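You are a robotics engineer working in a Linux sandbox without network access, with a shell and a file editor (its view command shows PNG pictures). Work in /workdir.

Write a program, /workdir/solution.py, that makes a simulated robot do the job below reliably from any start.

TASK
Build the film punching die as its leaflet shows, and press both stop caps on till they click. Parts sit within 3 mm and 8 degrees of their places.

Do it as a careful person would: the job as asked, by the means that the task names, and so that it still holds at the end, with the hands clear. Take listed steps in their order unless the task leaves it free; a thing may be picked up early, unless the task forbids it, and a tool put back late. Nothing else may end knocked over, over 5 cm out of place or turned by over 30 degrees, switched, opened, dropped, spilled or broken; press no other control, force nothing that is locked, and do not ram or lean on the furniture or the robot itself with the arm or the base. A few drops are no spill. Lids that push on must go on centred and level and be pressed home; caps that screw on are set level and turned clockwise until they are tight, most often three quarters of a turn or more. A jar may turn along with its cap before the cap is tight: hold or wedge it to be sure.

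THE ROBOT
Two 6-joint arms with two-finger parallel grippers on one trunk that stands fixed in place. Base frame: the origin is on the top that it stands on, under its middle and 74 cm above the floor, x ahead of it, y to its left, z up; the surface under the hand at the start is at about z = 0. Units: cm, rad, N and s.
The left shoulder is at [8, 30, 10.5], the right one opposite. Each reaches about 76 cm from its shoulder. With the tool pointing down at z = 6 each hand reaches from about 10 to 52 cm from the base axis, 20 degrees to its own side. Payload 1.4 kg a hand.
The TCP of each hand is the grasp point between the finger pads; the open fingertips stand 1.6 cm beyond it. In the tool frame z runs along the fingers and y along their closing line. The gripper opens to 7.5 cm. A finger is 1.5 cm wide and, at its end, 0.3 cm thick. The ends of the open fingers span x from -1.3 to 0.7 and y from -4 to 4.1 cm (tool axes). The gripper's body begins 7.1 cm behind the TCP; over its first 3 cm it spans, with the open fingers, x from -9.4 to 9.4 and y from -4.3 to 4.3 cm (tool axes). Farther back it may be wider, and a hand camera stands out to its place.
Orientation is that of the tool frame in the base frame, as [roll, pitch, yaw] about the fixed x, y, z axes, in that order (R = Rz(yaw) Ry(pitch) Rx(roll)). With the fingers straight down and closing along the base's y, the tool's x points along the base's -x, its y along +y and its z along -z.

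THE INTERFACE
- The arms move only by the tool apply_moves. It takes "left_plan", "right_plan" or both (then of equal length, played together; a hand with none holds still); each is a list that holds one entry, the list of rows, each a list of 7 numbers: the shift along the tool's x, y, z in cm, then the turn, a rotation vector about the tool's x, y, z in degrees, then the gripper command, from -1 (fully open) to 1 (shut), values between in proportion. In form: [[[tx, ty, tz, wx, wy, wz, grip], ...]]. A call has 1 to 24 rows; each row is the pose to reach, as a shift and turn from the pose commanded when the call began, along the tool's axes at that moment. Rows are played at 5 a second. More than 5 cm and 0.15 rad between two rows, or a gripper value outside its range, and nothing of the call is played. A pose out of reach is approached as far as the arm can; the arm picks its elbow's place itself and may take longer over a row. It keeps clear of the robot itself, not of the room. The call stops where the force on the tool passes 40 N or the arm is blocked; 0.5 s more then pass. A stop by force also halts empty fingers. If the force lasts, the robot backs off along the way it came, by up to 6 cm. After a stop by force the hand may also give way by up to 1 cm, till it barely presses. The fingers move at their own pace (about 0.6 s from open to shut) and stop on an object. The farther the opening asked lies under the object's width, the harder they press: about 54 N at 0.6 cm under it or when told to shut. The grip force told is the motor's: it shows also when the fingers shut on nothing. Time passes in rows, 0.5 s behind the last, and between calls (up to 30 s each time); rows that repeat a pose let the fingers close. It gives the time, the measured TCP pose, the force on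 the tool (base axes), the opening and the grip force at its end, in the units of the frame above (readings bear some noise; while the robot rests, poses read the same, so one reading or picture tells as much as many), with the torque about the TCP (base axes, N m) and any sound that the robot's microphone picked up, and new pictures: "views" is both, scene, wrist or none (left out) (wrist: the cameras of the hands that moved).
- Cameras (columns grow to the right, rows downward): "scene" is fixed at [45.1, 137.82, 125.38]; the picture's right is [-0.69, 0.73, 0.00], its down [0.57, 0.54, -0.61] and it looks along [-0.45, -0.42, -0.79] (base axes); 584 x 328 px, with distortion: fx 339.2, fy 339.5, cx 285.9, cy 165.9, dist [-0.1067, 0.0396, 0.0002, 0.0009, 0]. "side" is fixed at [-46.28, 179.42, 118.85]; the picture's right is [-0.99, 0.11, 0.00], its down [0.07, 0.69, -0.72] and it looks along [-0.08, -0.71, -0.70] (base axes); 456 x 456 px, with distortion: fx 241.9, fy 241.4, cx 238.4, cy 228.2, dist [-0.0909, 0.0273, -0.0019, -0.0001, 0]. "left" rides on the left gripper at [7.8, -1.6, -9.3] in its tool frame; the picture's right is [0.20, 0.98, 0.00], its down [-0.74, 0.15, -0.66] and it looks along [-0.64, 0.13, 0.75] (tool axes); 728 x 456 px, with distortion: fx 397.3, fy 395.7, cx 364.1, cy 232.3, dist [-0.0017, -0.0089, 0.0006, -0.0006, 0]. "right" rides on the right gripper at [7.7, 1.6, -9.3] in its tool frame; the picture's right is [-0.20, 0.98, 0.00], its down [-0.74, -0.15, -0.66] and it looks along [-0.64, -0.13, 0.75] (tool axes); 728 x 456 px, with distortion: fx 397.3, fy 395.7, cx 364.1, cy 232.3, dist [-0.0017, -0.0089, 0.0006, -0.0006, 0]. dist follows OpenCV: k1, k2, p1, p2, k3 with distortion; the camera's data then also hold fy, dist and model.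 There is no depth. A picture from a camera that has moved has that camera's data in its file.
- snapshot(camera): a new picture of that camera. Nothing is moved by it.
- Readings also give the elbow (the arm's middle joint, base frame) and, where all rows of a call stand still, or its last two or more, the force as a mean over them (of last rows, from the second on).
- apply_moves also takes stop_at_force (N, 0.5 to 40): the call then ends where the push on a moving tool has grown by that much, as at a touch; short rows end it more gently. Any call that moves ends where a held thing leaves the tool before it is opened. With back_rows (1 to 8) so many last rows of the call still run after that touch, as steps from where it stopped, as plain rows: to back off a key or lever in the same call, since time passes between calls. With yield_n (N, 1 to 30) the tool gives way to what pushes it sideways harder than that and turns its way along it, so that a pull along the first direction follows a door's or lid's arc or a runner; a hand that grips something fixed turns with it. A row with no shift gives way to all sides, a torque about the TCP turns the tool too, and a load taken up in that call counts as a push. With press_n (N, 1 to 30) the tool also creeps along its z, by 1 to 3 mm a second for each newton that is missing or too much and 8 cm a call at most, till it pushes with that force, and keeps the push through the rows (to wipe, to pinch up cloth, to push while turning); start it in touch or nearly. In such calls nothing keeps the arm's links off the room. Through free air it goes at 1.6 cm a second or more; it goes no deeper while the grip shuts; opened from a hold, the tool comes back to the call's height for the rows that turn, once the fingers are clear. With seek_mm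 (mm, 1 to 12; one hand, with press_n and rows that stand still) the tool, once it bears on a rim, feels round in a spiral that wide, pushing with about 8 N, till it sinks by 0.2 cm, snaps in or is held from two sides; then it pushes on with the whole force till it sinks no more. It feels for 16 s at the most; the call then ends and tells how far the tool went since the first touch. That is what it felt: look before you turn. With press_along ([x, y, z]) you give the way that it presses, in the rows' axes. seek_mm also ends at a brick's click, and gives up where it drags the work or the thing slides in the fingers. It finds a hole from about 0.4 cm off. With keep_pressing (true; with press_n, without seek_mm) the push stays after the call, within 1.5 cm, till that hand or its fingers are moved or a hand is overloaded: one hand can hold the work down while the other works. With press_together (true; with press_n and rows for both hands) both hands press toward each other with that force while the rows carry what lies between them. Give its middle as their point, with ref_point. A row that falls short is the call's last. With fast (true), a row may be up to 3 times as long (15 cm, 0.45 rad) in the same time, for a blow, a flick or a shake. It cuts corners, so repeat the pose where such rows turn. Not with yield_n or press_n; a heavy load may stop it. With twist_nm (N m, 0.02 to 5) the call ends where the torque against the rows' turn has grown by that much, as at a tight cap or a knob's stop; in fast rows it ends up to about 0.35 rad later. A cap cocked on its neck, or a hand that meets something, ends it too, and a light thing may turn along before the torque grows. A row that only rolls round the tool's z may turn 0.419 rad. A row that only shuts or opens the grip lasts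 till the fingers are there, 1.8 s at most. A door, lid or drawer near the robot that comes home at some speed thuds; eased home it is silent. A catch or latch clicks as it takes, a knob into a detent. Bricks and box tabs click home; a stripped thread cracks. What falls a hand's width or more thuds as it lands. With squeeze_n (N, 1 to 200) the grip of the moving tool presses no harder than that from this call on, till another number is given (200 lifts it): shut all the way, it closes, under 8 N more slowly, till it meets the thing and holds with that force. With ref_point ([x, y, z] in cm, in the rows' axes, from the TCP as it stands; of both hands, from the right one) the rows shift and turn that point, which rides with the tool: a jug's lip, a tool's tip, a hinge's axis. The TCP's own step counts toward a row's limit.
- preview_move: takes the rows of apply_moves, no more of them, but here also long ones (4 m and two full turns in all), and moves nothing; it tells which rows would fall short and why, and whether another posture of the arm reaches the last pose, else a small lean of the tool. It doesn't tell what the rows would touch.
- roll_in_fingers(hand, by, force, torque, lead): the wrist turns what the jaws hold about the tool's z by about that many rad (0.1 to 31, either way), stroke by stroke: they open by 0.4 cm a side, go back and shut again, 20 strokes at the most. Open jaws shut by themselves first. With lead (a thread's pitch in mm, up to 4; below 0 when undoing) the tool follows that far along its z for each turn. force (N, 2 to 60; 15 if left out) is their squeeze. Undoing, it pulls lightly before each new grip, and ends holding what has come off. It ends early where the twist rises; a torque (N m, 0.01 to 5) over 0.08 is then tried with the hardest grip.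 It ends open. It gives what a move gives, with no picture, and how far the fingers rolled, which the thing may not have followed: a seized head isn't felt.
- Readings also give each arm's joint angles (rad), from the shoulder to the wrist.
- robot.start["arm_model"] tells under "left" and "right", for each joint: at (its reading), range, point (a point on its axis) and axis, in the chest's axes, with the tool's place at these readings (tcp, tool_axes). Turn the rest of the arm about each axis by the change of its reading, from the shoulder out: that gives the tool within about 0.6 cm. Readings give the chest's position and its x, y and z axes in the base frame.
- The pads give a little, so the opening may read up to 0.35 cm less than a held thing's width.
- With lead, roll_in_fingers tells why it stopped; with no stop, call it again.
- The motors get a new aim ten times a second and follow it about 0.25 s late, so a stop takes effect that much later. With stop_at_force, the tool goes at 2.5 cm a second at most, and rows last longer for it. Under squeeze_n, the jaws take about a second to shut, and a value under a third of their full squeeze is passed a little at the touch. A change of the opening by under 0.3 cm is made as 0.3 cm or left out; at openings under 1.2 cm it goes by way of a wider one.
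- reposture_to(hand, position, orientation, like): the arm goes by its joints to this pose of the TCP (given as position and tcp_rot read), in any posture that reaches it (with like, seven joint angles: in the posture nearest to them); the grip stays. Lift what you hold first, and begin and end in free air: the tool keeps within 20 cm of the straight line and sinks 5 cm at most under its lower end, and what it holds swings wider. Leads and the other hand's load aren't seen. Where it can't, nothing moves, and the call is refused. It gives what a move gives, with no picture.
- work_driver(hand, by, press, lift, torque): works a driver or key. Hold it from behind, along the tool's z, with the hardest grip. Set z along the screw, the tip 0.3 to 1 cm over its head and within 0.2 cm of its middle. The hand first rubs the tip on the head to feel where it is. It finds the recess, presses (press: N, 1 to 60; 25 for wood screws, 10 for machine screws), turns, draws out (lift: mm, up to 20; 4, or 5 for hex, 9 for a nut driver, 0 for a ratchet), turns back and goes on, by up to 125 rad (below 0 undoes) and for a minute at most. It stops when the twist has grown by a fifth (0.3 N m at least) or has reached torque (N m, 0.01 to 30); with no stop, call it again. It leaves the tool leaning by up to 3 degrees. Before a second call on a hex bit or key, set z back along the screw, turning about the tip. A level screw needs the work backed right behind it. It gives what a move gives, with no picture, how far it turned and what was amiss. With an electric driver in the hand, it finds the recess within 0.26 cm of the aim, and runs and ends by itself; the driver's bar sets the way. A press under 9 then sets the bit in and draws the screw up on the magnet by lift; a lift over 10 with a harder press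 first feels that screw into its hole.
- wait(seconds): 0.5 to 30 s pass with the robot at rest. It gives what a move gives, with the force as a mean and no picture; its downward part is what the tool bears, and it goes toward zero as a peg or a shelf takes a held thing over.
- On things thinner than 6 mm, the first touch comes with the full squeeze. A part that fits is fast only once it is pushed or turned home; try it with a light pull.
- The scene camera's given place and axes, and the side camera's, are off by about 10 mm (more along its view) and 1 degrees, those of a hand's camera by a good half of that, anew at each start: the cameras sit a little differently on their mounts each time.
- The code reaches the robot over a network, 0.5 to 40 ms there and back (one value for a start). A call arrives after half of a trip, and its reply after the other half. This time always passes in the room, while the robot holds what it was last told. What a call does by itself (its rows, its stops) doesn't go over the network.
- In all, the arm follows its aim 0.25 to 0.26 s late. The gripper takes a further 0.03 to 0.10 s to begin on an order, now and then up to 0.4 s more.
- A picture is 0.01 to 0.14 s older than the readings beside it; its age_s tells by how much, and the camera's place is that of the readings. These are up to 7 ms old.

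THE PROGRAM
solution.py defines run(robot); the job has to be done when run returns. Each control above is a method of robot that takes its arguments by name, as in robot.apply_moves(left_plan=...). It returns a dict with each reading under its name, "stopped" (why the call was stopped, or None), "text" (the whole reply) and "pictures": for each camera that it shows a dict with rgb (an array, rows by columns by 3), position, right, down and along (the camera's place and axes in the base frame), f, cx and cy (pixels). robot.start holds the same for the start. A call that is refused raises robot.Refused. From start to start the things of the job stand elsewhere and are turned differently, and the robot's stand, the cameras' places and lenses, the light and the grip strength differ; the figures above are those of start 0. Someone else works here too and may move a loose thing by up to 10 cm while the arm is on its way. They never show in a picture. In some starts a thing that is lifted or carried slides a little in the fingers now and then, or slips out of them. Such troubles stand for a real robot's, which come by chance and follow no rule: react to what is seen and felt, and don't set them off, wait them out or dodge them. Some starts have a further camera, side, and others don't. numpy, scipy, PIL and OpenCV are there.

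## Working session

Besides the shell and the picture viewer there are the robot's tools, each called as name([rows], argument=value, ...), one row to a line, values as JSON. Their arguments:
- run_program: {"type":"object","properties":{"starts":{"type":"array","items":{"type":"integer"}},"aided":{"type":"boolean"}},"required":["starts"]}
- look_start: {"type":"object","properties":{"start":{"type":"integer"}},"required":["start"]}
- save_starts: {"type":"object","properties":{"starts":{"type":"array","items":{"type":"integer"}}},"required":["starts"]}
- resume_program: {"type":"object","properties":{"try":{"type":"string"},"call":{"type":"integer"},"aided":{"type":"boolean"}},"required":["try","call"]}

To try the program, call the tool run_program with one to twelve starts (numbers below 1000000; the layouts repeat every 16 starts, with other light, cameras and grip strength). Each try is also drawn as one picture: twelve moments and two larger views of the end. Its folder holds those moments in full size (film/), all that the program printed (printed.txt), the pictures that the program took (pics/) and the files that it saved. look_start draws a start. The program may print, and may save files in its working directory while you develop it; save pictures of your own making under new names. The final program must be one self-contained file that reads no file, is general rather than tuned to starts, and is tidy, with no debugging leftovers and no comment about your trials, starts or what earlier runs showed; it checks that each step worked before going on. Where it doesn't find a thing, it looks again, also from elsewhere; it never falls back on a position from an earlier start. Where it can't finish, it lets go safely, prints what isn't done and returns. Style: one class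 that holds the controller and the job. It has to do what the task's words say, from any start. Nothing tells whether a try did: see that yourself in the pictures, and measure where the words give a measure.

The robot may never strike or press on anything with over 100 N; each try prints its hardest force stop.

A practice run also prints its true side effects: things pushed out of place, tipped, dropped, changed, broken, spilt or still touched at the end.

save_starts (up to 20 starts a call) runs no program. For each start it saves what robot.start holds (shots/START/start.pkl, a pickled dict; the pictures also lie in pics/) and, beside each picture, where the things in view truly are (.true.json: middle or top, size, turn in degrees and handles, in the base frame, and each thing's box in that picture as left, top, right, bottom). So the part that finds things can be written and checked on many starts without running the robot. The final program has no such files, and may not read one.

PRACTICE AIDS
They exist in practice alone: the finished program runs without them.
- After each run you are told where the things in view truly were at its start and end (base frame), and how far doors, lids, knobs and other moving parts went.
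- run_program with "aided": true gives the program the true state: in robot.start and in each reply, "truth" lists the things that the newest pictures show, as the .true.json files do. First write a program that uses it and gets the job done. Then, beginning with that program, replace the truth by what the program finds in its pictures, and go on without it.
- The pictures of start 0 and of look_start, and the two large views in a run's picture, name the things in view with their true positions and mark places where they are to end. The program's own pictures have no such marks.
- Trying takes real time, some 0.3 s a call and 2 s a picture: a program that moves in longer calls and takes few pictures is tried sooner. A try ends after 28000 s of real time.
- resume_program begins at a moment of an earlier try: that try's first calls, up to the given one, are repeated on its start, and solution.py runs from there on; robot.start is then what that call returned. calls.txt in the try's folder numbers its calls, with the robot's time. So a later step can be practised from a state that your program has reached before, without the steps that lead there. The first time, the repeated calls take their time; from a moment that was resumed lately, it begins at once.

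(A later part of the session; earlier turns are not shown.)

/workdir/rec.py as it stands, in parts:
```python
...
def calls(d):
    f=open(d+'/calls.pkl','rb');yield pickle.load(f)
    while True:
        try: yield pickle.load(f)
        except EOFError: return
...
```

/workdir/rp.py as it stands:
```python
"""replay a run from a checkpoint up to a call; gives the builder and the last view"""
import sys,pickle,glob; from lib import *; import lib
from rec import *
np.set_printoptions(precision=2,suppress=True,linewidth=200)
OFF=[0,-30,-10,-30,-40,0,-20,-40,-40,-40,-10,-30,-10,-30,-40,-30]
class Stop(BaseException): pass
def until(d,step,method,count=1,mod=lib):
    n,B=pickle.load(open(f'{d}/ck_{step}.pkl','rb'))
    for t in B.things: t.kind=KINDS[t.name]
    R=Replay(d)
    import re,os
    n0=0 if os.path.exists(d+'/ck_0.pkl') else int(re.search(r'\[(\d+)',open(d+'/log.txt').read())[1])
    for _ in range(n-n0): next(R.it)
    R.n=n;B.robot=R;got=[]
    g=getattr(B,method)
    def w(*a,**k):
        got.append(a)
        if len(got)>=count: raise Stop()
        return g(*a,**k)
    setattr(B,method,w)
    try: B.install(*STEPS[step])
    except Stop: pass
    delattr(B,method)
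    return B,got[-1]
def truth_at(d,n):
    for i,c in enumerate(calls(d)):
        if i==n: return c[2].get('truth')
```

run_program(starts=[264,265,266,267,268,269,270,271,272,274,277,279], aided=true)

```text
start 264: the program ran to its end; ended at 1305 s after 811 calls; force stops 0; side effects: none; picture: runs/042_start264/film.png
truly, at the start (base frame, cm): black die plate middle [32.4, 19.5, 0.5], turned 71.0 degrees; brass guide plate middle [13.5, 3.7, 0.4], turned 109.0 degrees; red top plate middle [43.7, 4.1, 0.6], turned -86.0 degrees; window punch middle [43.2, -33.8, 1.7], turned 30.0 degrees; yellow die spring middle [38.7, -20.5, 1.9], turned -87.0 degrees; yellow die spring middle [6.2, -10.1, 1.9], turned -156.0 degrees; black stop cap middle [42.5, -23.3, 0.9], turned 6.0 degrees; cracked screen middle [25.5, -39.5, 1.6], turned -87.0 degrees; red plug middle [34.0, 46.3, 0.6], turned 180.0 degrees; blue plug middle [29.9, 44.3, 0.6], turned -180.0 degrees; silver thumb nut middle [28.0, -53.4, 4.9], turned -90.0 degrees; black front bezel middle [28.0, -59.0, 3.8], turned -90.0 degrees; new screen middle [28.0, -59.0, 2.6], turned -90.0 degrees; panel back case middle [28.0, -59.0, 2.9], turned -90.0 degrees; display leaflet middle [58.9, -59.0, 13.3], turned -90.0 degrees; punching die leaflet middle [59.6, -0.5, 13.3], turned -93.0 degrees
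truly, at the end (base frame, cm): black die plate middle [27.5, 0.5, 2.7], turned -90.0 degrees; brass guide plate middle [27.5, 0.5, 3.6], turned -90.0 degrees; red top plate middle [27.5, 0.5, 6.6], turned -90.0 degrees; window punch middle [26.8, -1.5, 4.2], turned 90.0 degrees; black stop cap middle [27.5, 8.3, 8.2], turned -19.0 degrees; cracked screen middle [25.5, -39.5, 1.6], turned -87.0 degrees; blue plug middle [29.9, 44.3, 0.6], turned -180.0 degrees; green plug middle [17.6, 44.8, 0.6], turned 180.0 degrees; silver thumb nut middle [28.0, -53.4, 4.9], turned -90.0 degrees; black front bezel middle [28.0, -59.0, 3.8], turned -90.0 degrees; clear cover window middle [28.0, -59.0, 3.2], turned -90.0 degrees; new screen middle [28.0, -59.0, 2.6], turned -90.0 degrees; panel back case middle [28.0, -59.0, 2.9], turned -90.0 degrees; silver thumb nut middle [28.0, -64.6, 4.9], turned -90.0 degrees
Trying again: the die plate slipped out of the fingers.
Trying again: the guide plate slipped out of the fingers.
Trying again: the fingers did not get hold of the square punch.
Checking the seat: the top plate slipped out of the fingers.
Trying again: the top plate is not on its seat.
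The die is built and both caps have clicked.

start 265: the program ran to its end; ended at 1104 s after 708 calls; force stops 0; side effects: none; picture: runs/042_start265/film.png
truly, at the start (base frame, cm): black die plate middle [34.0, 23.4, 0.5], turned -74.0 degrees; brass guide plate middle [18.0, 19.4, 0.4], turned 128.0 degrees; red top plate middle [41.8, 2.8, 0.6], turned -72.0 degrees; window punch middle [38.5, -12.8, 1.7], turned -53.0 degrees; yellow die spring middle [15.6, 5.8, 1.9], turned -165.0 degrees; yellow die spring middle [17.5, -18.1, 1.9], turned 105.0 degrees; black stop cap middle [33.2, 2.6, 0.9], turned -24.0 degrees; black stop cap middle [37.1, -20.7, 0.9], turned -35.0 degrees; cracked screen middle [25.5, -39.5, 1.6], turned -87.0 degrees; red plug middle [34.0, 46.3, 0.6], turned 180.0 degrees; blue plug middle [29.9, 44.3, 0.6], turned -180.0 degrees; yellow plug middle [21.7, 43.5, 0.6], turned 180.0 degrees; silver thumb nut middle [28.0, -53.4, 4.9], turned -90.0 degrees; punching die leaflet middle [59.2, -3.8, 13.3], turned -91.0 degrees; black front bezel middle [28.0, -59.0, 3.8], turned -90.0 degrees; clear cover window middle [28.0, -59.0, 3.2], turned -90.0 degrees
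truly, at the end (base frame, cm): black die plate middle [27.5, 0.5, 2.7], turned -90.0 degrees; brass guide plate middle [27.5, 0.5, 3.6], turned -90.0 degrees; red top plate middle [27.5, 0.5, 6.6], turned -90.0 degrees; window punch middle [26.8, -1.5, 4.2], turned 90.0 degrees; yellow die spring middle [27.4, 8.3, 4.1], turned -121.0 degrees; yellow die spring middle [27.5, -7.3, 4.1], turned 105.0 degrees; black stop cap middle [27.5, 8.3, 8.2], turned -176.0 degrees; black stop cap middle [27.5, -7.3, 8.2], turned -22.0 degrees; cracked screen middle [25.5, -39.5, 1.6], turned -87.0 degrees; blue plug middle [29.9, 44.3, 0.6], turned -180.0 degrees; yellow plug middle [21.7, 43.5, 0.6], turned 180.0 degrees; silver thumb nut middle [28.0, -53.4, 4.9], turned -90.0 degrees; black front bezel middle [28.0, -59.0, 3.8], turned -90.0 degrees; clear cover window middle [28.0, -59.0, 3.2], turned -90.0 degrees; new screen middle [28.0, -59.0, 2.6], turned -90.0 degrees; panel back case middle [28.0, -59.0, 2.9], turned -90.0 degrees
Trying again: the die plate slipped out of the fingers.
Checking the seat: the guide plate slipped out of the fingers.
Trying again: the guide plate is not on its seat.
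Trying again: the top plate slipped out of the fingers.
The die is built and both caps have clicked.

start 266: the program ran to its end; ended at 666 s after 313 calls; force stops 0; side effects: none; picture: runs/042_start266/film.png
truly, at the start (base frame, cm): black die plate middle [36.0, 55.6, 0.5], turned -132.0 degrees; brass guide plate middle [9.2, 49.2, 0.4], turned 42.0 degrees; red top plate middle [40.2, 36.7, 0.6], turned 110.0 degrees; window punch middle [17.6, 16.2, 1.7], turned 128.0 degrees; square punch middle [51.1, 7.0, 1.7], turned -64.0 degrees; yellow die spring middle [41.1, 18.5, 1.9], turned 98.0 degrees; yellow die spring middle [9.3, 10.6, 1.9], turned -35.0 degrees; black stop cap middle [38.1, 23.7, 0.9], turned -128.0 degrees; black stop cap middle [51.0, 1.6, 0.9], turned -89.0 degrees; black front bezel middle [28.0, -29.0, 3.8], turned -90.0 degrees; silver thumb nut middle [28.0, -34.6, 4.9], turned -90.0 degrees; clear cover window middle [28.0, -29.0, 3.2], turned -90.0 degrees; new screen middle [28.0, -29.0, 2.6], turned -90.0 degrees; display leaflet middle [58.9, -29.0, 13.3], turned -90.0 degrees; punching die leaflet middle [61.0, 32.5, 13.3], turned -92.0 degrees; scrap tray middle [31.5, -49.0, 1.1], turned -90.0 degrees
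truly, at the end (base frame, cm): black die plate middle [37.0, 30.4, 1.2], turned -86.0 degrees; brass guide plate middle [9.2, 49.2, 0.4], turned 42.0 degrees; red top plate middle [40.3, 36.7, 0.6], turned 110.0 degrees; window punch middle [17.6, 16.2, 1.7], turned 128.0 degrees; square punch middle [51.1, 7.0, 1.7], turned -64.0 degrees; steel dowel middle [27.5, 35.5, 2.8], turned 165.0 degrees; yellow die spring middle [41.1, 18.5, 1.9], turned 98.0 degrees; steel dowel middle [27.5, 25.5, 2.8], turned -75.0 degrees; yellow die spring middle [9.3, 10.6, 1.9], turned -35.0 degrees; black stop cap middle [38.0, 23.3, 0.9], turned -124.0 degrees; black stop cap middle [51.0, 1.6, 0.9], turned -89.0 degrees; silver thumb nut middle [28.0, -34.6, 4.9], turned -90.0 degrees; black front bezel middle [28.0, -29.0, 3.8], turned -90.0 degrees; clear cover window middle [28.0, -29.0, 3.2], turned -90.0 degrees; new screen middle [28.0, -29.0, 2.6], turned -90.0 degrees; scrap tray middle [31.5, -49.0, 1.1], turned -90.0 degrees
Trying again: the die plate slipped out of the fingers.
The die plate is nowhere to be seen.
Not done: die plate, guide plate, pilot punch, square punch, window punch, spring, spring, top plate, cap, cap

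start 267: the program ran to its end; ended at 1024 s after 716 calls; force stops 0; side effects: none; picture: runs/042_start267/film.png
truly, at the start (base frame, cm): black die plate middle [41.7, 30.2, 0.5], turned -116.0 degrees; brass guide plate middle [13.8, 7.7, 0.4], turned -4.0 degrees; red top plate middle [29.2, 39.7, 0.6], turned 93.0 degrees; window punch middle [33.1, 25.2, 1.7], turned -44.0 degrees; yellow die spring middle [18.8, -2.4, 1.9], turned -11.0 degrees; black stop cap middle [45.2, 15.0, 0.9], turned 93.0 degrees; cracked screen middle [25.5, -29.5, 1.6], turned -87.0 degrees; silver thumb nut middle [28.0, -43.4, 4.9], turned -90.0 degrees; black front bezel middle [28.0, -49.0, 3.8], turned -90.0 degrees; new screen middle [28.0, -49.0, 2.6], turned -90.0 degrees; panel back case middle [28.0, -49.0, 2.9], turned -90.0 degrees; display leaflet middle [58.9, -49.0, 13.3], turned -90.0 degrees; punching die leaflet middle [61.1, 10.7, 13.3], turned -88.0 degrees; scrap tray middle [31.5, -69.0, 1.1], turned -90.0 degrees
truly, at the end (base frame, cm): black die plate middle [27.5, 10.5, 2.7], turned -90.0 degrees; brass guide plate middle [27.5, 10.5, 3.6], turned -90.0 degrees; red top plate middle [27.5, 10.5, 6.6], turned -90.0 degrees; window punch middle [26.8, 8.5, 4.2], turned -90.0 degrees; yellow die spring middle [27.5, 18.4, 4.1], turned 68.0 degrees; yellow die spring middle [27.5, 2.7, 4.1], turned 52.0 degrees; black stop cap middle [27.5, 18.3, 8.2], turned 3.0 degrees; cracked screen middle [25.5, -29.5, 1.6], turned -87.0 degrees; silver thumb nut middle [28.0, -43.4, 4.9], turned -90.0 degrees; black front bezel middle [28.0, -49.0, 3.8], turned -90.0 degrees; clear cover window middle [28.0, -49.0, 3.2], turned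 -90.0 degrees; new screen middle [28.0, -49.0, 2.6], turned -90.0 degrees; panel back case middle [28.0, -49.0, 2.9], turned -90.0 degrees; silver thumb nut middle [28.0, -54.6, 4.9], turned -90.0 degrees; display leaflet middle [58.9, -49.0, 13.3], turned -90.0 degrees; punching die leaflet middle [61.1, 10.7, 13.3], turned -88.0 degrees
Trying again: the die plate slipped out of the fingers.
Trying again: the guide plate slipped out of the fingers.
Trying again: the window punch is not where it was seen.
Trying again: the top plate slipped out of the fingers.
The die is built and both caps have clicked.

start 268: the program ran to its end; ended at 1254 s after 717 calls; force stops 0; side effects: none; picture: runs/042_start268/film.png
truly, at the start (base frame, cm): black die plate middle [9.7, 47.1, 0.5], turned 48.0 degrees; brass guide plate middle [26.7, 53.2, 0.4], turned 174.0 degrees; red top plate middle [36.3, 21.0, 0.6], turned -90.0 degrees; window punch middle [52.6, 5.1, 1.7], turned 48.0 degrees; yellow die spring middle [45.6, 11.6, 1.9], turned -87.0 degrees; black stop cap middle [36.9, 43.6, 0.9], turned -56.0 degrees; black stop cap middle [36.0, 33.3, 0.9], turned 103.0 degrees; black front bezel middle [28.0, -29.0, 3.8], turned -90.0 degrees; display leaflet middle [58.9, -29.0, 13.3], turned -90.0 degrees; punching die leaflet middle [60.4, 40.1, 13.3], turned -92.0 degrees; scrap tray middle [31.5, -49.0, 1.1], turned -90.0 degrees; cracked screen middle [25.5, -9.5, 1.6], turned -87.0 degrees
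truly, at the end (base frame, cm): black die plate middle [27.5, 30.5, 2.7], turned -90.0 degrees; brass guide plate middle [27.5, 30.5, 3.6], turned -90.0 degrees; red top plate middle [27.5, 30.5, 6.6], turned 90.0 degrees; window punch middle [26.8, 28.6, 4.2], turned 90.0 degrees; yellow die spring middle [27.5, 22.8, 4.1], turned 97.0 degrees; black stop cap middle [27.5, 22.7, 8.2], turned 33.0 degrees; black stop cap middle [27.5, 38.3, 8.2], turned 162.0 degrees; black front bezel middle [28.0, -29.0, 3.8], turned -90.0 degrees; scrap tray middle [31.5, -49.0, 1.1], turned -90.0 degrees; cracked screen middle [25.5, -9.5, 1.6], turned -87.0 degrees; display leaflet middle [58.9, -29.0, 13.3], turned -90.0 degrees; punching die leaflet middle [60.4, 40.1, 13.3], turned -92.0 degrees
Trying again: the die plate slipped out of the fingers.
Trying again: the guide plate slipped out of the fingers.
Trying again: the top plate slipped out of the fingers.
The die is built and both caps have clicked.

start 269: the program ran to its end; ended at 763 s after 404 calls; force stops 0; side effects: none; picture: runs/042_start269/film.png
truly, at the start (base frame, cm): black die plate middle [40.8, 20.7, 0.5], turned 128.0 degrees; brass guide plate middle [20.4, 31.9, 0.4], turned 172.0 degrees; red top plate middle [41.4, -11.6, 0.6], turned 97.0 degrees; window punch middle [32.9, -21.1, 1.7], turned 61.0 degrees; yellow die spring middle [44.9, 2.4, 1.9], turned 91.0 degrees; yellow die spring middle [36.6, 6.3, 1.9], turned -160.0 degrees; cracked screen middle [25.5, -29.5, 1.6], turned -87.0 degrees; silver thumb nut middle [28.0, -43.4, 4.9], turned -90.0 degrees; black front bezel middle [28.0, -49.0, 3.8], turned -90.0 degrees; new screen middle [28.0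, -49.0, 2.6], turned -90.0 degrees; panel back case middle [28.0, -49.0, 2.9], turned -90.0 degrees; display leaflet middle [58.9, -49.0, 13.3], turned -90.0 degrees; punching die leaflet middle [58.8, 9.5, 13.3], turned -87.0 degrees; silver thumb nut middle [28.0, -54.6, 4.9], turned -90.0 degrees; scrap tray middle [31.5, -69.0, 1.1], turned -90.0 degrees
truly, at the end (base frame, cm): black die plate middle [27.4, 10.5, 2.7], turned -90.0 degrees; brass guide plate middle [22.4, 26.9, 0.4], turned -176.0 degrees; red top plate middle [41.4, -11.6, 0.6], turned 97.0 degrees; window punch middle [32.9, -21.1, 1.7], turned 61.0 degrees; square punch middle [14.6, 14.9, 1.7], turned -163.0 degrees; yellow die spring middle [44.9, 2.4, 1.9], turned 91.0 degrees; yellow die spring middle [41.2, 4.4, 1.0], turned -158.0 degrees; black stop cap middle [18.5, 19.6, 0.9], turned 155.0 degrees; cracked screen middle [25.5, -29.5, 1.6], turned -87.0 degrees; silver thumb nut middle [28.0, -43.4, 4.9], turned -90.0 degrees; black front bezel middle [28.0, -49.0, 3.8], turned -90.0 degrees; clear cover window middle [28.0, -49.0, 3.2], turned -90.0 degrees; new screen middle [28.0, -49.0, 2.6], turned -90.0 degrees; panel back case middle [28.0, -49.0, 2.9], turned -90.0 degrees; silver thumb nut middle [28.0, -54.6, 4.9], turned -90.0 degrees; yellow plug middle [21.7, 53.5, 0.6], turned 180.0 degrees
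Trying again: the die plate slipped out of the fingers.
Trying again: no grasp reaches the die plate.
Trying again: the guide plate slipped out of the fingers.
Trying again: the guide plate is not where it was seen.
The guide plate is nowhere to be seen.
Not done: guide plate, pilot punch, square punch, window punch, spring, spring, top plate, cap, cap

start 270: the program ran to its end; ended at 1328 s after 845 calls; force stops 0; side effects: none; picture: runs/042_start270/film.png
truly, at the start (base frame, cm): black die plate middle [40.1, 15.8, 0.5], turned 85.0 degrees; brass guide plate middle [12.3, 11.3, 0.4], turned 82.0 degrees; red top plate middle [23.7, 23.4, 0.6], turned 83.0 degrees; window punch middle [43.3, -8.5, 1.7], turned -115.0 degrees; square punch middle [16.9, -20.0, 1.7], turned -31.0 degrees; yellow die spring middle [13.1, 0.9, 1.9], turned -25.0 degrees; yellow die spring middle [19.5, -11.2, 1.9], turned 160.0 degrees; black stop cap middle [44.0, -17.2, 0.9], turned 133.0 degrees; cracked screen middle [25.5, -39.5, 1.6], turned -87.0 degrees; red plug middle [34.0, 46.3, 0.6], turned 180.0 degrees; silver thumb nut middle [28.0, -53.4, 4.9], turned -90.0 degrees; black front bezel middle [28.0, -59.0, 3.8], turned -90.0 degrees; clear cover window middle [28.0, -59.0, 3.2], turned -90.0 degrees; new screen middle [28.0, -59.0, 2.6], turned -90.0 degrees; panel back case middle [28.0, -59.0, 2.9], turned -90.0 degrees; punching die leaflet middle [61.1, -1.9, 13.3], turned -95.0 degrees
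truly, at the end (base frame, cm): black die plate middle [27.5, 0.5, 2.7], turned -90.0 degrees; brass guide plate middle [27.5, 0.5, 3.6], turned -90.0 degrees; red top plate middle [27.5, 0.5, 6.6], turned 90.0 degrees; window punch middle [26.8, -1.5, 4.2], turned -90.0 degrees; yellow die spring middle [27.5, 8.4, 4.1], turned -126.0 degrees; yellow die spring middle [27.4, -7.3, 4.1], turned 101.0 degrees; black stop cap middle [27.5, 8.3, 8.2], turned 159.0 degrees; black stop cap middle [27.5, -7.3, 8.2], turned 133.0 degrees; cracked screen middle [25.5, -39.5, 1.6], turned -87.0 degrees; silver thumb nut middle [28.0, -53.4, 4.9], turned -90.0 degrees; black front bezel middle [28.0, -59.0, 3.8], turned -90.0 degrees; clear cover window middle [28.0, -59.0, 3.2], turned -90.0 degrees; new screen middle [28.0, -59.0, 2.6], turned -90.0 degrees; panel back case middle [28.0, -59.0, 2.9], turned -90.0 degrees; silver thumb nut middle [28.0, -64.6, 4.9], turned -90.0 degrees
Trying again: the die plate slipped out of the fingers.
Trying again: the guide plate slipped out of the fingers.
Trying again: the pilot punch is not where it was seen.
Trying again: the square punch slipped out of the fingers.
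Checking the seat: the top plate slipped out of the fingers.
Trying again: the top plate is not on its seat.
The die is built and both caps have clicked.

start 271: the program ran to its end; ended at 1973 s after 1112 calls; force stops 0; side effects: none; picture: runs/042_start271/film.png
truly, at the start (base frame, cm): black die plate middle [8.8, 14.6, 0.5], turned -2.0 degrees; brass guide plate middle [28.1, 31.2, 0.4], turned -45.0 degrees; red top plate middle [39.0, 11.5, 0.6], turned -89.0 degrees; window punch middle [44.8, -9.9, 1.7], turned 39.0 degrees; square punch middle [39.6, -10.6, 1.7], turned 173.0 degrees; yellow die spring middle [45.0, 12.1, 1.9], turned 90.0 degrees; yellow die spring middle [13.9, 6.0, 1.9], turned 44.0 degrees; cracked screen middle [25.5, -29.5, 1.6], turned -87.0 degrees; black front bezel middle [28.0, -49.0, 3.8], turned -90.0 degrees; new screen middle [28.0, -49.0, 2.6], turned -90.0 degrees; panel back case middle [28.0, -49.0, 2.9], turned -90.0 degrees; display leaflet middle [58.9, -49.0, 13.3], turned -90.0 degrees; blue plug middle [29.9, 54.3, 0.6], turned -180.0 degrees; red plug middle [34.0, 56.3, 0.6], turned 180.0 degrees; punching die leaflet middle [59.0, 5.3, 13.3], turned -89.0 degrees; black plug middle [25.8, 55.5, 0.6], turned 180.0 degrees
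truly, at the end (base frame, cm): black die plate middle [27.5, 10.5, 2.7], turned -90.0 degrees; brass guide plate middle [27.5, 10.5, 3.6], turned -90.0 degrees; red top plate middle [33.5, 15.9, 1.8], turned -90.0 degrees; window punch middle [26.8, 8.5, 4.2], turned 90.0 degrees; square punch middle [27.3, 11.8, 4.2], turned 0.0 degrees; pilot punch middle [28.4, 13.8, 4.2], turned 45.0 degrees; yellow die spring middle [27.5, 2.8, 4.1], turned 75.0 degrees; yellow die spring middle [27.5, 18.4, 4.1], turned -46.0 degrees; black stop cap middle [39.7, -4.7, 0.9], turned -168.0 degrees; black stop cap middle [45.2, 0.5, 0.9], turned -24.0 degrees; cracked screen middle [25.5, -29.5, 1.6], turned -87.0 degrees; silver thumb nut middle [28.0, -43.4, 4.9], turned -90.0 degrees; black front bezel middle [28.0, -49.0, 3.8], turned -90.0 degrees; clear cover window middle [28.0, -49.0, 3.2], turned -90.0 degrees; new screen middle [28.0, -49.0, 2.6], turned -90.0 degrees; panel back case middle [28.0, -49.0, 2.9], turned -90.0 degrees
Trying again: the hand does not get to its place.
Trying again: the die plate slipped out of the fingers.
Trying again: the hand does not get to its place.
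Trying again: the guide plate slipped out of the fingers.
Trying again: the pilot punch is not where it was seen.
Checking the seat: the top plate slipped out of the fingers.
Trying again: the top plate is not on its seat.
Trying again: no grasp reaches the top plate.
Trying again: no grasp reaches the top plate.
Trying again: no grasp reaches the top plate.
Trying again: no grasp reaches the top plate.
Trying again: no grasp reaches the top plate.
Trying again: no grasp reaches the top plate.
Trying again: no grasp reaches the top plate.
Trying again: no grasp reaches the top plate.
Trying again: no grasp reaches the top plate.
Trying again: no grasp reaches the top plate.
Trying again: no grasp reaches the top plate.
Trying again: no grasp reaches the top plate.
Trying again: no grasp reaches the top plate.
Trying again: no grasp reaches the top plate.
Trying again: no grasp reaches the top plate.
Trying again: no grasp reaches the top plate.
Trying again: no grasp reaches the top plate.
Not done: top plate, cap, cap

start 272: the program ran to its end; ended at 1198 s after 562 calls; force stops 0; side effects: none; picture: runs/042_start272/film.png
truly, at the start (base frame, cm): black die plate middle [34.2, 64.0, 0.5], turned 168.0 degrees; brass guide plate middle [10.4, 52.2, 0.4], turned 57.0 degrees; red top plate middle [40.8, 29.3, 0.6], turned 58.0 degrees; window punch middle [40.3, 52.3, 1.7], turned 51.0 degrees; yellow die spring middle [13.7, 26.8, 1.9], turned -72.0 degrees; black stop cap middle [48.5, 12.4, 0.9], turned 107.0 degrees; black stop cap middle [39.5, 10.8, 0.9], turned -126.0 degrees; silver thumb nut middle [28.0, -24.6, 4.9], turned -90.0 degrees; scrap tray middle [31.5, -39.0, 1.1], turned -90.0 degrees; black front bezel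 middle [28.0, -19.0, 3.8], turned -90.0 degrees; new screen middle [28.0, -19.0, 2.6], turned -90.0 degrees; panel back case middle [28.0, -19.0, 2.9], turned -90.0 degrees; silver thumb nut middle [28.0, -13.4, 4.9], turned -90.0 degrees; display leaflet middle [58.9, -19.0, 13.3], turned -90.0 degrees; punching die leaflet middle [61.6, 36.2, 13.3], turned -88.0 degrees; cracked screen middle [25.5, 0.5, 1.6], turned -87.0 degrees
truly, at the end (base frame, cm): black die plate middle [35.4, 40.9, 0.5], turned -90.0 degrees; brass guide plate middle [10.4, 52.2, 0.4], turned 57.0 degrees; red top plate middle [40.8, 29.3, 0.6], turned 58.0 degrees; window punch middle [40.3, 52.3, 1.7], turned 51.0 degrees; steel dowel middle [27.5, 45.5, 2.8], turned -137.0 degrees; yellow die spring middle [13.7, 26.8, 1.9], turned -72.0 degrees; steel dowel middle [27.5, 35.5, 2.8], turned 15.0 degrees; black front bezel middle [28.0, -19.0, 3.8], turned -90.0 degrees; new screen middle [28.0, -19.0, 2.6], turned -90.0 degrees; panel back case middle [28.0, -19.0, 2.9], turned -90.0 degrees; silver thumb nut middle [28.0, -13.4, 4.9], turned -90.0 degrees; scrap tray middle [31.5, -39.0, 1.1], turned -90.0 degrees; cracked screen middle [25.5, 0.5, 1.6], turned -87.0 degrees; display leaflet middle [58.9, -19.0, 13.3], turned -90.0 degrees; punching die leaflet middle [61.6, 36.2, 13.3], turned -88.0 degrees
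Trying again: the die plate slipped out of the fingers.
Trying again: no grasp reaches the die plate.
Trying again: no grasp reaches the die plate.
Trying again: no grasp reaches the die plate.
Trying again: no grasp reaches the die plate.
Trying again: no grasp reaches the die plate.
Trying again: no grasp reaches the die plate.
Trying again: no grasp reaches the die plate.
Trying again: no grasp reaches the die plate.
Trying again: no grasp reaches the die plate.
Trying again: no grasp reaches the die plate.
Trying again: no grasp reaches the die plate.
Trying again: no grasp reaches the die plate.
Trying again: no grasp reaches the die plate.
Trying again: no grasp reaches the die plate.
Trying again: no grasp reaches the die plate.
Trying again: no grasp reaches the die plate.
Trying again: no grasp reaches the die plate.
Not done: die plate, guide plate, pilot punch, square punch, window punch, spring, spring, top plate, cap, cap

start 274: the program ran to its end; ended at 997 s after 691 calls; force stops 0; side effects: none; picture: runs/042_start274/film.png
truly, at the start (base frame, cm): black die plate middle [36.4, 55.6, 0.5], turned 81.0 degrees; brass guide plate middle [15.8, 46.7, 0.4], turned 17.0 degrees; red top plate middle [38.5, 33.1, 0.6], turned -88.0 degrees; window punch middle [38.3, 19.4, 1.7], turned -102.0 degrees; yellow die spring middle [48.3, 23.4, 1.9], turned -82.0 degrees; black stop cap middle [42.9, 20.6, 0.9], turned -64.0 degrees; black front bezel middle [28.0, -29.0, 3.8], turned -90.0 degrees; display leaflet middle [58.9, -29.0, 13.3], turned -90.0 degrees; punching die leaflet middle [62.2, 37.5, 13.3], turned -90.0 degrees; scrap tray middle [31.5, -49.0, 1.1], turned -90.0 degrees; cracked screen middle [25.5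, -9.5, 1.6], turned -87.0 degrees
truly, at the end (base frame, cm): black die plate middle [27.5, 30.5, 2.7], turned -90.0 degrees; brass guide plate middle [27.6, 30.5, 3.6], turned -90.0 degrees; red top plate middle [27.5, 30.5, 6.6], turned -90.0 degrees; window punch middle [26.8, 28.6, 4.2], turned 90.0 degrees; black stop cap middle [27.5, 22.7, 8.2], turned 131.0 degrees; black front bezel middle [28.0, -29.0, 3.8], turned -90.0 degrees; cracked screen middle [25.5, -9.5, 1.6], turned -87.0 degrees; scrap tray middle [31.5, -49.0, 1.1], turned -90.0 degrees; display leaflet middle [58.9, -29.0, 13.3], turned -90.0 degrees; punching die leaflet middle [62.2, 37.5, 13.3], turned -90.0 degrees
Trying again: the die plate slipped out of the fingers.
Trying again: the guide plate slipped out of the fingers.
Trying again: the arm was stopped on its way.
Checking the seat: the top plate slipped out of the fingers.
Trying again: the top plate is not on its seat.
The die is built and both caps have clicked.

start 277: the program ran to its end; ended at 1219 s after 707 calls; force stops 0; side effects: none; picture: runs/042_start277/film.png
truly, at the start (base frame, cm): black die plate middle [26.0, 60.5, 0.5], turned 130.0 degrees; brass guide plate middle [13.0, 45.6, 0.4], turned -73.0 degrees; red top plate middle [38.7, 54.0, 0.6], turned -91.0 degrees; window punch middle [39.0, 26.0, 1.7], turned 60.0 degrees; yellow die spring middle [49.0, 12.4, 1.9], turned 126.0 degrees; black stop cap middle [39.5, 40.1, 0.9], turned 122.0 degrees; scrap tray middle [31.5, -39.0, 1.1], turned -90.0 degrees; black front bezel middle [28.0, -19.0, 3.8], turned -90.0 degrees; display leaflet middle [58.9, -19.0, 13.3], turned -90.0 degrees; punching die leaflet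 middle [59.2, 42.2, 13.3], turned -82.0 degrees; cracked screen middle [25.5, 0.5, 1.6], turned -87.0 degrees
truly, at the end (base frame, cm): black die plate middle [27.5, 40.5, 2.7], turned -90.0 degrees; brass guide plate middle [27.5, 40.5, 3.6], turned -90.0 degrees; red top plate middle [38.7, 54.0, 0.6], turned -91.0 degrees; window punch middle [39.0, 26.0, 1.7], turned 60.0 degrees; square punch middle [21.2, 34.6, 0.8], turned -95.0 degrees; pilot punch middle [28.4, 43.8, 4.2], turned -22.0 degrees; steel dowel middle [27.5, 45.5, 2.8], turned -137.0 degrees; steel dowel middle [27.5, 35.5, 2.8], turned 15.0 degrees; black stop cap middle [14.8, 28.2, 0.9], turned -94.0 degrees; black front bezel middle [28.0, -19.0, 3.8], turned -90.0 degrees; scrap tray middle [31.5, -39.0, 1.1], turned -90.0 degrees; display leaflet middle [58.9, -19.0, 13.3], turned -90.0 degrees; punching die leaflet middle [59.2, 42.2, 13.3], turned -82.0 degrees
Trying again: the die plate slipped out of the fingers.
Trying again: the guide plate is not where it was seen.
Trying again: the guide plate slipped out of the fingers.
Trying again: the pilot punch is not where it was seen.
Trying again: the square punch is not where it was seen.
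Trying again: no grasp reaches the lying square punch.
Trying again: no grasp reaches the lying square punch.
Trying again: no grasp reaches the lying square punch.
Trying again: no grasp reaches the lying square punch.
Trying again: the arm was stopped on its way.
Trying again: the square punch is not where it was seen.
Trying again: no grasp reaches the lying square punch.
Trying again: no grasp reaches the lying square punch.
The square punch is nowhere to be seen.
Not done: square punch, window punch, spring, spring, top plate, cap, cap

start 279: the program ran to its end; ended at 1174 s after 779 calls; force stops 0; side effects: none; picture: runs/042_start279/film.png
truly, at the start (base frame, cm): black die plate middle [32.2, 23.4, 0.5], turned 108.0 degrees; brass guide plate middle [17.6, 21.3, 0.4], turned 164.0 degrees; red top plate middle [42.7, 3.4, 0.6], turned -80.0 degrees; window punch middle [40.2, -17.8, 1.7], turned -163.0 degrees; pilot punch middle [47.0, -12.9, 1.7], turned 24.0 degrees; yellow die spring middle [14.1, -1.9, 1.9], turned 38.0 degrees; yellow die spring middle [20.6, -11.8, 1.9], turned 4.0 degrees; black stop cap middle [51.0, -22.3, 0.9], turned 17.0 degrees; cracked screen middle [25.5, -39.5, 1.6], turned -87.0 degrees; red plug middle [34.0, 46.3, 0.6], turned 180.0 degrees; blue plug middle [29.9, 44.3, 0.6], turned -180.0 degrees; yellow plug middle [21.7, 43.5, 0.6], turned 180.0 degrees; silver thumb nut middle [28.0, -53.4, 4.9], turned -90.0 degrees; punching die leaflet middle [61.3, 9.6, 13.3], turned -88.0 degrees; black front bezel middle [28.0, -59.0, 3.8], turned -90.0 degrees; new screen middle [28.0, -59.0, 2.6], turned -90.0 degrees
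truly, at the end (base frame, cm): black die plate middle [27.5, 0.5, 2.7], turned -90.0 degrees; brass guide plate middle [27.5, 0.5, 3.6], turned -90.0 degrees; red top plate middle [27.5, 0.5, 6.6], turned -90.0 degrees; window punch middle [26.8, -1.5, 4.2], turned -90.0 degrees; cracked screen middle [25.5, -39.5, 1.6], turned -87.0 degrees; blue plug middle [29.9, 44.3, 0.6], turned -180.0 degrees; yellow plug middle [21.7, 43.5, 0.6], turned 180.0 degrees; silver thumb nut middle [28.0, -53.4, 4.9], turned -90.0 degrees; black front bezel middle [28.0, -59.0, 3.8], turned -90.0 degrees; clear cover window middle [28.0, -59.0, 3.2], turned -90.0 degrees; new screen middle [28.0, -59.0, 2.6], turned -90.0 degrees; panel back case middle [28.0, -59.0, 2.9], turned -90.0 degrees; silver thumb nut middle [28.0, -64.6, 4.9], turned -90.0 degrees; punching die leaflet middle [61.3, 9.6, 13.3], turned -88.0 degrees
Checking the seat: the die plate slipped out of the fingers.
Trying again: the die plate is not on its seat.
Trying again: the guide plate slipped out of the fingers.
Checking the seat: the guide plate slipped out of the fingers.
Checking the seat: the top plate slipped out of the fingers.
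Trying again: the top plate is not on its seat.
The die is built and both caps have clicked.
```

```bash
cd /workdir; echo == 272; W=200 ./lg 042_start272 'fit|offset' | awk '/DROP/{f=1} f' | cut -c1-210 | head -40; echo == 271;  W=200 ./lg 042_start271 'fit|offset' | awk '/DROP top/{f=1} f' | cut -c1-210 | head -50
```

```text
== 272
[132] DROP die plate at [34.13 40.87  6.54] base [26.71 40.74]
[134] SETBACK the die plate slipped out of the fingers
[136] SEARCH die plate 0
[146] THINGS [('die plate', 'loose', [34.6, 41.3])]
[146] PLAN none
[146] DRAG TRUE [35.4, 40.9, 0.5] yaw -90.0 tilt 0
[146] WAYS die plate [34.58 41.27  0.  ] [0. 0. 1.] [array([1.25, 2.17, 0.  ]), array([2.17, 1.25, 0.  ]), array([12.12,  7.  ,  0.  ])]
[157]   press 8 dz -0.14 F [1.1 0.6 0.7]
[161] DRAGGED True
[161] SEARCH die plate 0
[170] THINGS [('die plate', 'loose', [34.5, 41.3])]
[170] PLAN none
[170] DRAG TRUE [35.4, 40.9, 0.5] yaw -90.0 tilt 0
[170] WAYS die plate [34.55 41.29  0.  ] [0. 0. 1.] [array([2.17, 1.25, 0.  ]), array([1.25, 2.17, 0.  ]), array([12.12,  7.  ,  0.  ])]
[181]   press 8 dz -0.07 F [-0.4 -0.6  2.3]
[185] DRAGGED True
[185] SEARCH die plate 0
[194] THINGS [('die plate', 'loose', [34.6, 41.3])]
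[194] PLAN none
[194] DRAG TRUE [35.4, 40.9, 0.5] yaw -90.0 tilt 0
[194] WAYS die plate [34.55 41.28  0.  ] [0. 0. 1.] [array([1.25, 2.17, 0.  ]), array([2.17, 1.25, 0.  ]), array([12.12,  7.  ,  0.  ])]
[205]   press 8 dz -0.23 F [-3.2 -2.1 -2.4]
[209] DRAGGED True
[209] SEARCH die plate 0
[219] THINGS [('die plate', 'loose', [34.6, 41.3])]
[219] PLAN none
[219] DRAG TRUE [35.4, 40.9, 0.5] yaw -90.0 tilt 0
[219] WAYS die plate [34.55 41.27  0.  ] [0. 0. 1.] [array([1.25, 2.17, 0.  ]), array([2.17, 1.25, 0.  ]), array([12.12,  7.  ,  0.  ])]
[232]   press 8 dz -0.19 F [-2.1 -0.5  0.2]
[236] DRAGGED True
[236] SEARCH die plate 0
[246] THINGS [('die plate', 'loose', [34.6, 41.2])]
[246] PLAN none
[246] DRAG TRUE [35.4, 40.9, 0.5] yaw -90.0 tilt 0
[246] WAYS die plate [34.59 41.2   0.  ] [0. 0. 1.] [array([1.25, 2.17, 0.  ]), array([2.17, 1.25, 0.  ]), array([12.12,  7.  ,  0.  ])]
[259]   press 8 dz -0.47 F [-0.7  0.2 -0.2]
[263] DRAGGED True
[263] SEARCH die plate 0
[272] THINGS [('die plate', 'loose', [34.6, 41.3])]
[272] PLAN none
== 271
[660] DROP top plate at [25.56 17.73 16.14] base [26.99 10.8 ]
[665] HEIGHT top plate None TRUE [33.1, 16.2, 1.9] yaw -90.0 tilt 36
[666] TAMP
[671] HEIGHT top plate None TRUE [33.1, 16.2, 1.9] yaw -90.0 tilt 36
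[673] SETBACK the top plate is not on its seat
[673] SEARCH top plate 0
[682] THINGS [('top plate', 'loose', [32.1, 16.7])]
[682] PLAN none
[682] DRAG TRUE [33.1, 16.2, 1.9] yaw -90.0 tilt 36
[682] WAYS top plate [32.07 16.67  1.12] [0.59 0.01 0.81] [array([ 4.  ,  0.  , -1.12]), array([ 6.  ,  0.  , -1.12]), array([ 5.2 ,  3.  , -1.12]), array([ 5.2 , -3.  , -1.12])]
[692]   press 8 dz -0.22 F [-0.3  0.   0.1]
[696] DRAGGED True
[696] SEARCH top plate 0
[706] THINGS [('top plate', 'loose', [32.2, 16.6])]
[706] PLAN none
[706] DRAG TRUE [33.2, 16.2, 1.9] yaw -90.0 tilt 35
[706] WAYS top plate [32.16 16.64  1.13] [0.58 0.01 0.82] [array([ 4.  ,  0.  , -1.13]), array([ 5.2 ,  3.  , -1.13]), array([ 6.  ,  0.  , -1.13]), array([ 5.2 , -3.  , -1.13])]
[719]   press 8 dz -0.15 F [-0.6  0.6 -0.4]
[723] DRAGGED True
[723] SEARCH top plate 0
[733] THINGS [('top plate', 'loose', [32.2, 16.6])]
[733] PLAN none
[733] DRAG TRUE [33.2, 16.2, 1.9] yaw -90.0 tilt 35
[733] WAYS top plate [32.16 16.64  1.15] [0.58 0.01 0.82] [array([ 4.  ,  0.  , -1.15]), array([ 6.  ,  0.  , -1.15]), array([ 5.2 ,  3.  , -1.15]), array([ 5.2 , -3.  , -1.15])]
[746]   press 8 dz -0.08 F [1.4 0.3 0.5]
[750] DRAGGED True
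[750] SEARCH top plate 0
[760] THINGS [('top plate', 'loose', [32.2, 16.7])]
[760] PLAN none
[760] DRAG TRUE [33.2, 16.2, 1.9] yaw -90.0 tilt 35
[760] WAYS top plate [32.16 16.65  1.15] [0.58 0.   0.82] [array([ 4.  ,  0.  , -1.15]), array([ 5.2 , -3.  , -1.15]), array([ 6.  ,  0.  , -1.15]), array([ 5.2 ,  3.  , -1.15])]
[773]   press 8 dz -0.05 F [-1.5 -0.4  0.9]
[777] DRAGGED True
[777] SEARCH top plate 0
[787] THINGS [('top plate', 'loose', [32.2, 16.6])]
[787] PLAN none
[787] DRAG TRUE [33.2, 16.1, 1.9] yaw -90.0 tilt 35
[787] WAYS top plate [32.21 16.62  1.14] [0.57 0.   0.82] [array([ 4.  ,  0.  , -1.14]), array([ 5.2 ,  3.  , -1.14]), array([ 5.2 , -3.  , -1.14]), array([ 6.  ,  0.  , -1.14])]
[798]   press 8 dz -0.01 F [1.5 0.4 1.2]
[802] DRAGGED True
[802] SEARCH top plate 0
[812] THINGS [('top plate', 'loose', [32.2, 16.5])]
[812] PLAN none
[812] DRAG TRUE [33.2, 16.0, 1.9] yaw -90.0 tilt 35
[812] WAYS top plate [32.2  16.49  1.18] [0.57 0.   0.82] [array([ 4.  ,  0.  , -1.18]), array([ 6.  ,  0.  , -1.18]), array([ 5.2 ,  3.  , -1.18]), array([ 5.2 , -3.  , -1.18])]
[823]   press 8 dz -0.01 F [-2.  -0.8 -1. ]
[827] DRAGGED True
[827] SEARCH top plate 0
[837] THINGS [('top plate', 'loose', [32.2, 16.6])]
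[837] PLAN none
```

```bash
cd /workdir; echo == 269; W=200 ./lg 042_start269 'fit|offset|>>' | awk '/DROP/{f=1} f' | cut -c1-210 | head -40; echo == 277;  W=200 ./lg 042_start277 'fit|offset|>>|press' | awk '/STEP 5/{f=1} f' | cut -c1-170 | head -50; echo; grep -h "DROP\|TRUE.*tilt [1-9]" runs/042_start266/log.txt | head -3; python3 - <<'EOF'
from rp import *
for d,name in (('266','black die plate'),('269','brass guide plate'),('271','red top plate')):
    last=None
    for i,c in enumerate(calls('runs/042_start'+d)):
        if i and isinstance(c[2],dict):
            for t in c[2].get('truth') or []:
                if t['name']==name and (t['centre'],t.get('tilt'))!=last and i>130: last=(t['centre'],t.get('tilt'));out=(i,t['centre'],t.get('yaw'),t.get('tilt'))
    print(d,out)
EOF
```

```text
== 269
[171] DROP die plate at [33.7  10.98  6.64] base [27.99 10.83]
[173] SETBACK the die plate slipped out of the fingers
[175] SEARCH die plate 0
[185] THINGS [('die plate', 'loose', [35.9, 9.5])]
[185] PLAN none
[185] DRAG TRUE [35.6, 9.0, 0.5] yaw -98.0 tilt 0
[185] WAYS die plate [35.92  9.54  0.  ] [ 0. -0.  1.] [array([4.  , 6.93, 0.  ]), array([2.17, 1.25, 0.  ]), array([5.5 , 9.53, 0.  ]), array([9.53, 5.5 , 0.  ])]
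[198]   press 8 dz -0.31 F [ 1.9 -1.4  1.5]
[203] DRAGGED True
[203] SEARCH die plate 0
[215] THINGS [('die plate', 'loose', [37.6, 11.4])]
[219] PLAN die plate [37.58 11.4 ] left cost 4.7 pitch 0.00 grasp 0 0 
[233] PICKED width 5.59 hold (0.10 0.00 -0.03|0.0 -0.1 0.0)
[234] LOW 7
[249]   press 10 dz -2.54 F [ 0.5 -0.4  1.4]
[250] ENTERED
[251]   press 12 dz -0.00 F [-2.2  1.2 -0.4]
[255] HEIGHT die plate -0.03 TRUE [27.4, 10.5, 2.7] yaw -90.0 tilt 0
[257] STEP 3 guide plate t=439 real 627
[259] PLAN guide plate [20.25 32.13] left cost 5.7 pitch -0.35 grasp 36 36 
[271] PICKED width 5.59 hold (-0.05 -0.00 0.02|-0.0 -0.2 0.0)
[271] LOW None
[274] SEARCH guide plate 0
[283] THINGS []
[283] SEARCH guide plate 1
[310] THINGS []
[310] SEARCH guide plate 2
[339] THINGS [('guide plate', 'loose', [22.2, 27.1])]
[342] PLAN guide plate [22.17 27.1 ] left cost 2.9 pitch 0.00 grasp 0 0 
[346] SETBACK the guide plate is not where it was seen
[348] SEARCH guide plate 3
[375] THINGS []
[375] SEARCH guide plate 4
[402] THINGS []
[404] END t=763 real 1001
== 277
[454] STEP 5 square punch t=726 real 1009
[456] PLAN square punch [20.84 36.84] left cost 3.2 pitch 0.00 grasp 8 0 
[460] SETBACK the square punch is not where it was seen
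[462] SEARCH square punch 0
[473] CHANGES [array([21.4 , 34.01,  0.  ])]
[479] IDENTIFIED [21.4  34.01  0.  ] lying square punch [21.68 34.56] 176 TRUE [21.2, 34.6, 0.8] yaw -95.0 tilt 90
[485] PLAN none
[491] PLAN none
[491] SEARCH square punch 1
[529] CHANGES [array([21.42, 34.09,  0.  ]), array([ 31.39, -46.03,   0.  ])]
[534] IDENTIFIED [21.42 34.09  0.  ] lying square punch [21.57 34.31] 174 TRUE [21.2, 34.6, 0.8] yaw -95.0 tilt 90
[540] PLAN none
[546] PLAN none
[546] SEARCH square punch 2
[584] CHANGES [array([29.73, 31.92,  2.2 ]), array([ 31.34, -45.89,   0.  ]), array([22.73, 41.63,  0.  ])]
[590] IDENTIFIED [29.73 31.92  2.2 ] nothing 
[593] SETBACK the arm was stopped on its way
[594] SEARCH square punch 3
[632] CHANGES [array([28.85, 30.47,  0.  ])]
[639] IDENTIFIED [28.85 30.47  0.  ] nothing TRUE [21.2, 34.6, 0.8] yaw -95.0 tilt 90
[639] THINGS [('square punch', 'loose', [24.4, -27.3])]
[644] PLAN square punch [ 24.36 -27.25] right cost 9.4 pitch 0.00 grasp 24 8 STAGE [14.    4.27] square punch
[647] SETBACK the square punch is not where it was seen
[649] SEARCH square punch 4
[687] CHANGES [array([21.43, 34.06,  0.  ])]
[693] IDENTIFIED [21.43 34.06  0.  ] lying square punch [21.44 34.49] 175 TRUE [21.2, 34.6, 0.8] yaw -95.0 tilt 90
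[699] PLAN none
[705] PLAN none
[707] END t=1219 real 1513

[83]   offset [0.03 0.02 0.95] hold (-0.04 0.03 -0.03|0.0 -0.1 -0.0) TRUE [27.5, 35.5, 3.7] yaw 165.0 tilt 1
[119]   offset [-0.01 -0.01  1.65] hold (-0.05 0.03 -0.05|-0.0 -0.1 -0.0) TRUE [27.5, 25.5, 4.5] yaw -75.0 tilt 1
[122]   offset [ 0.01 -0.01  0.75] hold (-0.05 0.02 -0.05|0.0 -0.1 -0.0) TRUE [27.5, 25.5, 3.6] yaw -75.0 tilt 1
266 (147, [37.0, 30.4, 1.2], -86.0, 170)
269 (273, [22.4, 26.9, 0.4], -176.0, 180)
271 (1082, [33.5, 15.9, 1.8], -90.0, 32)
```

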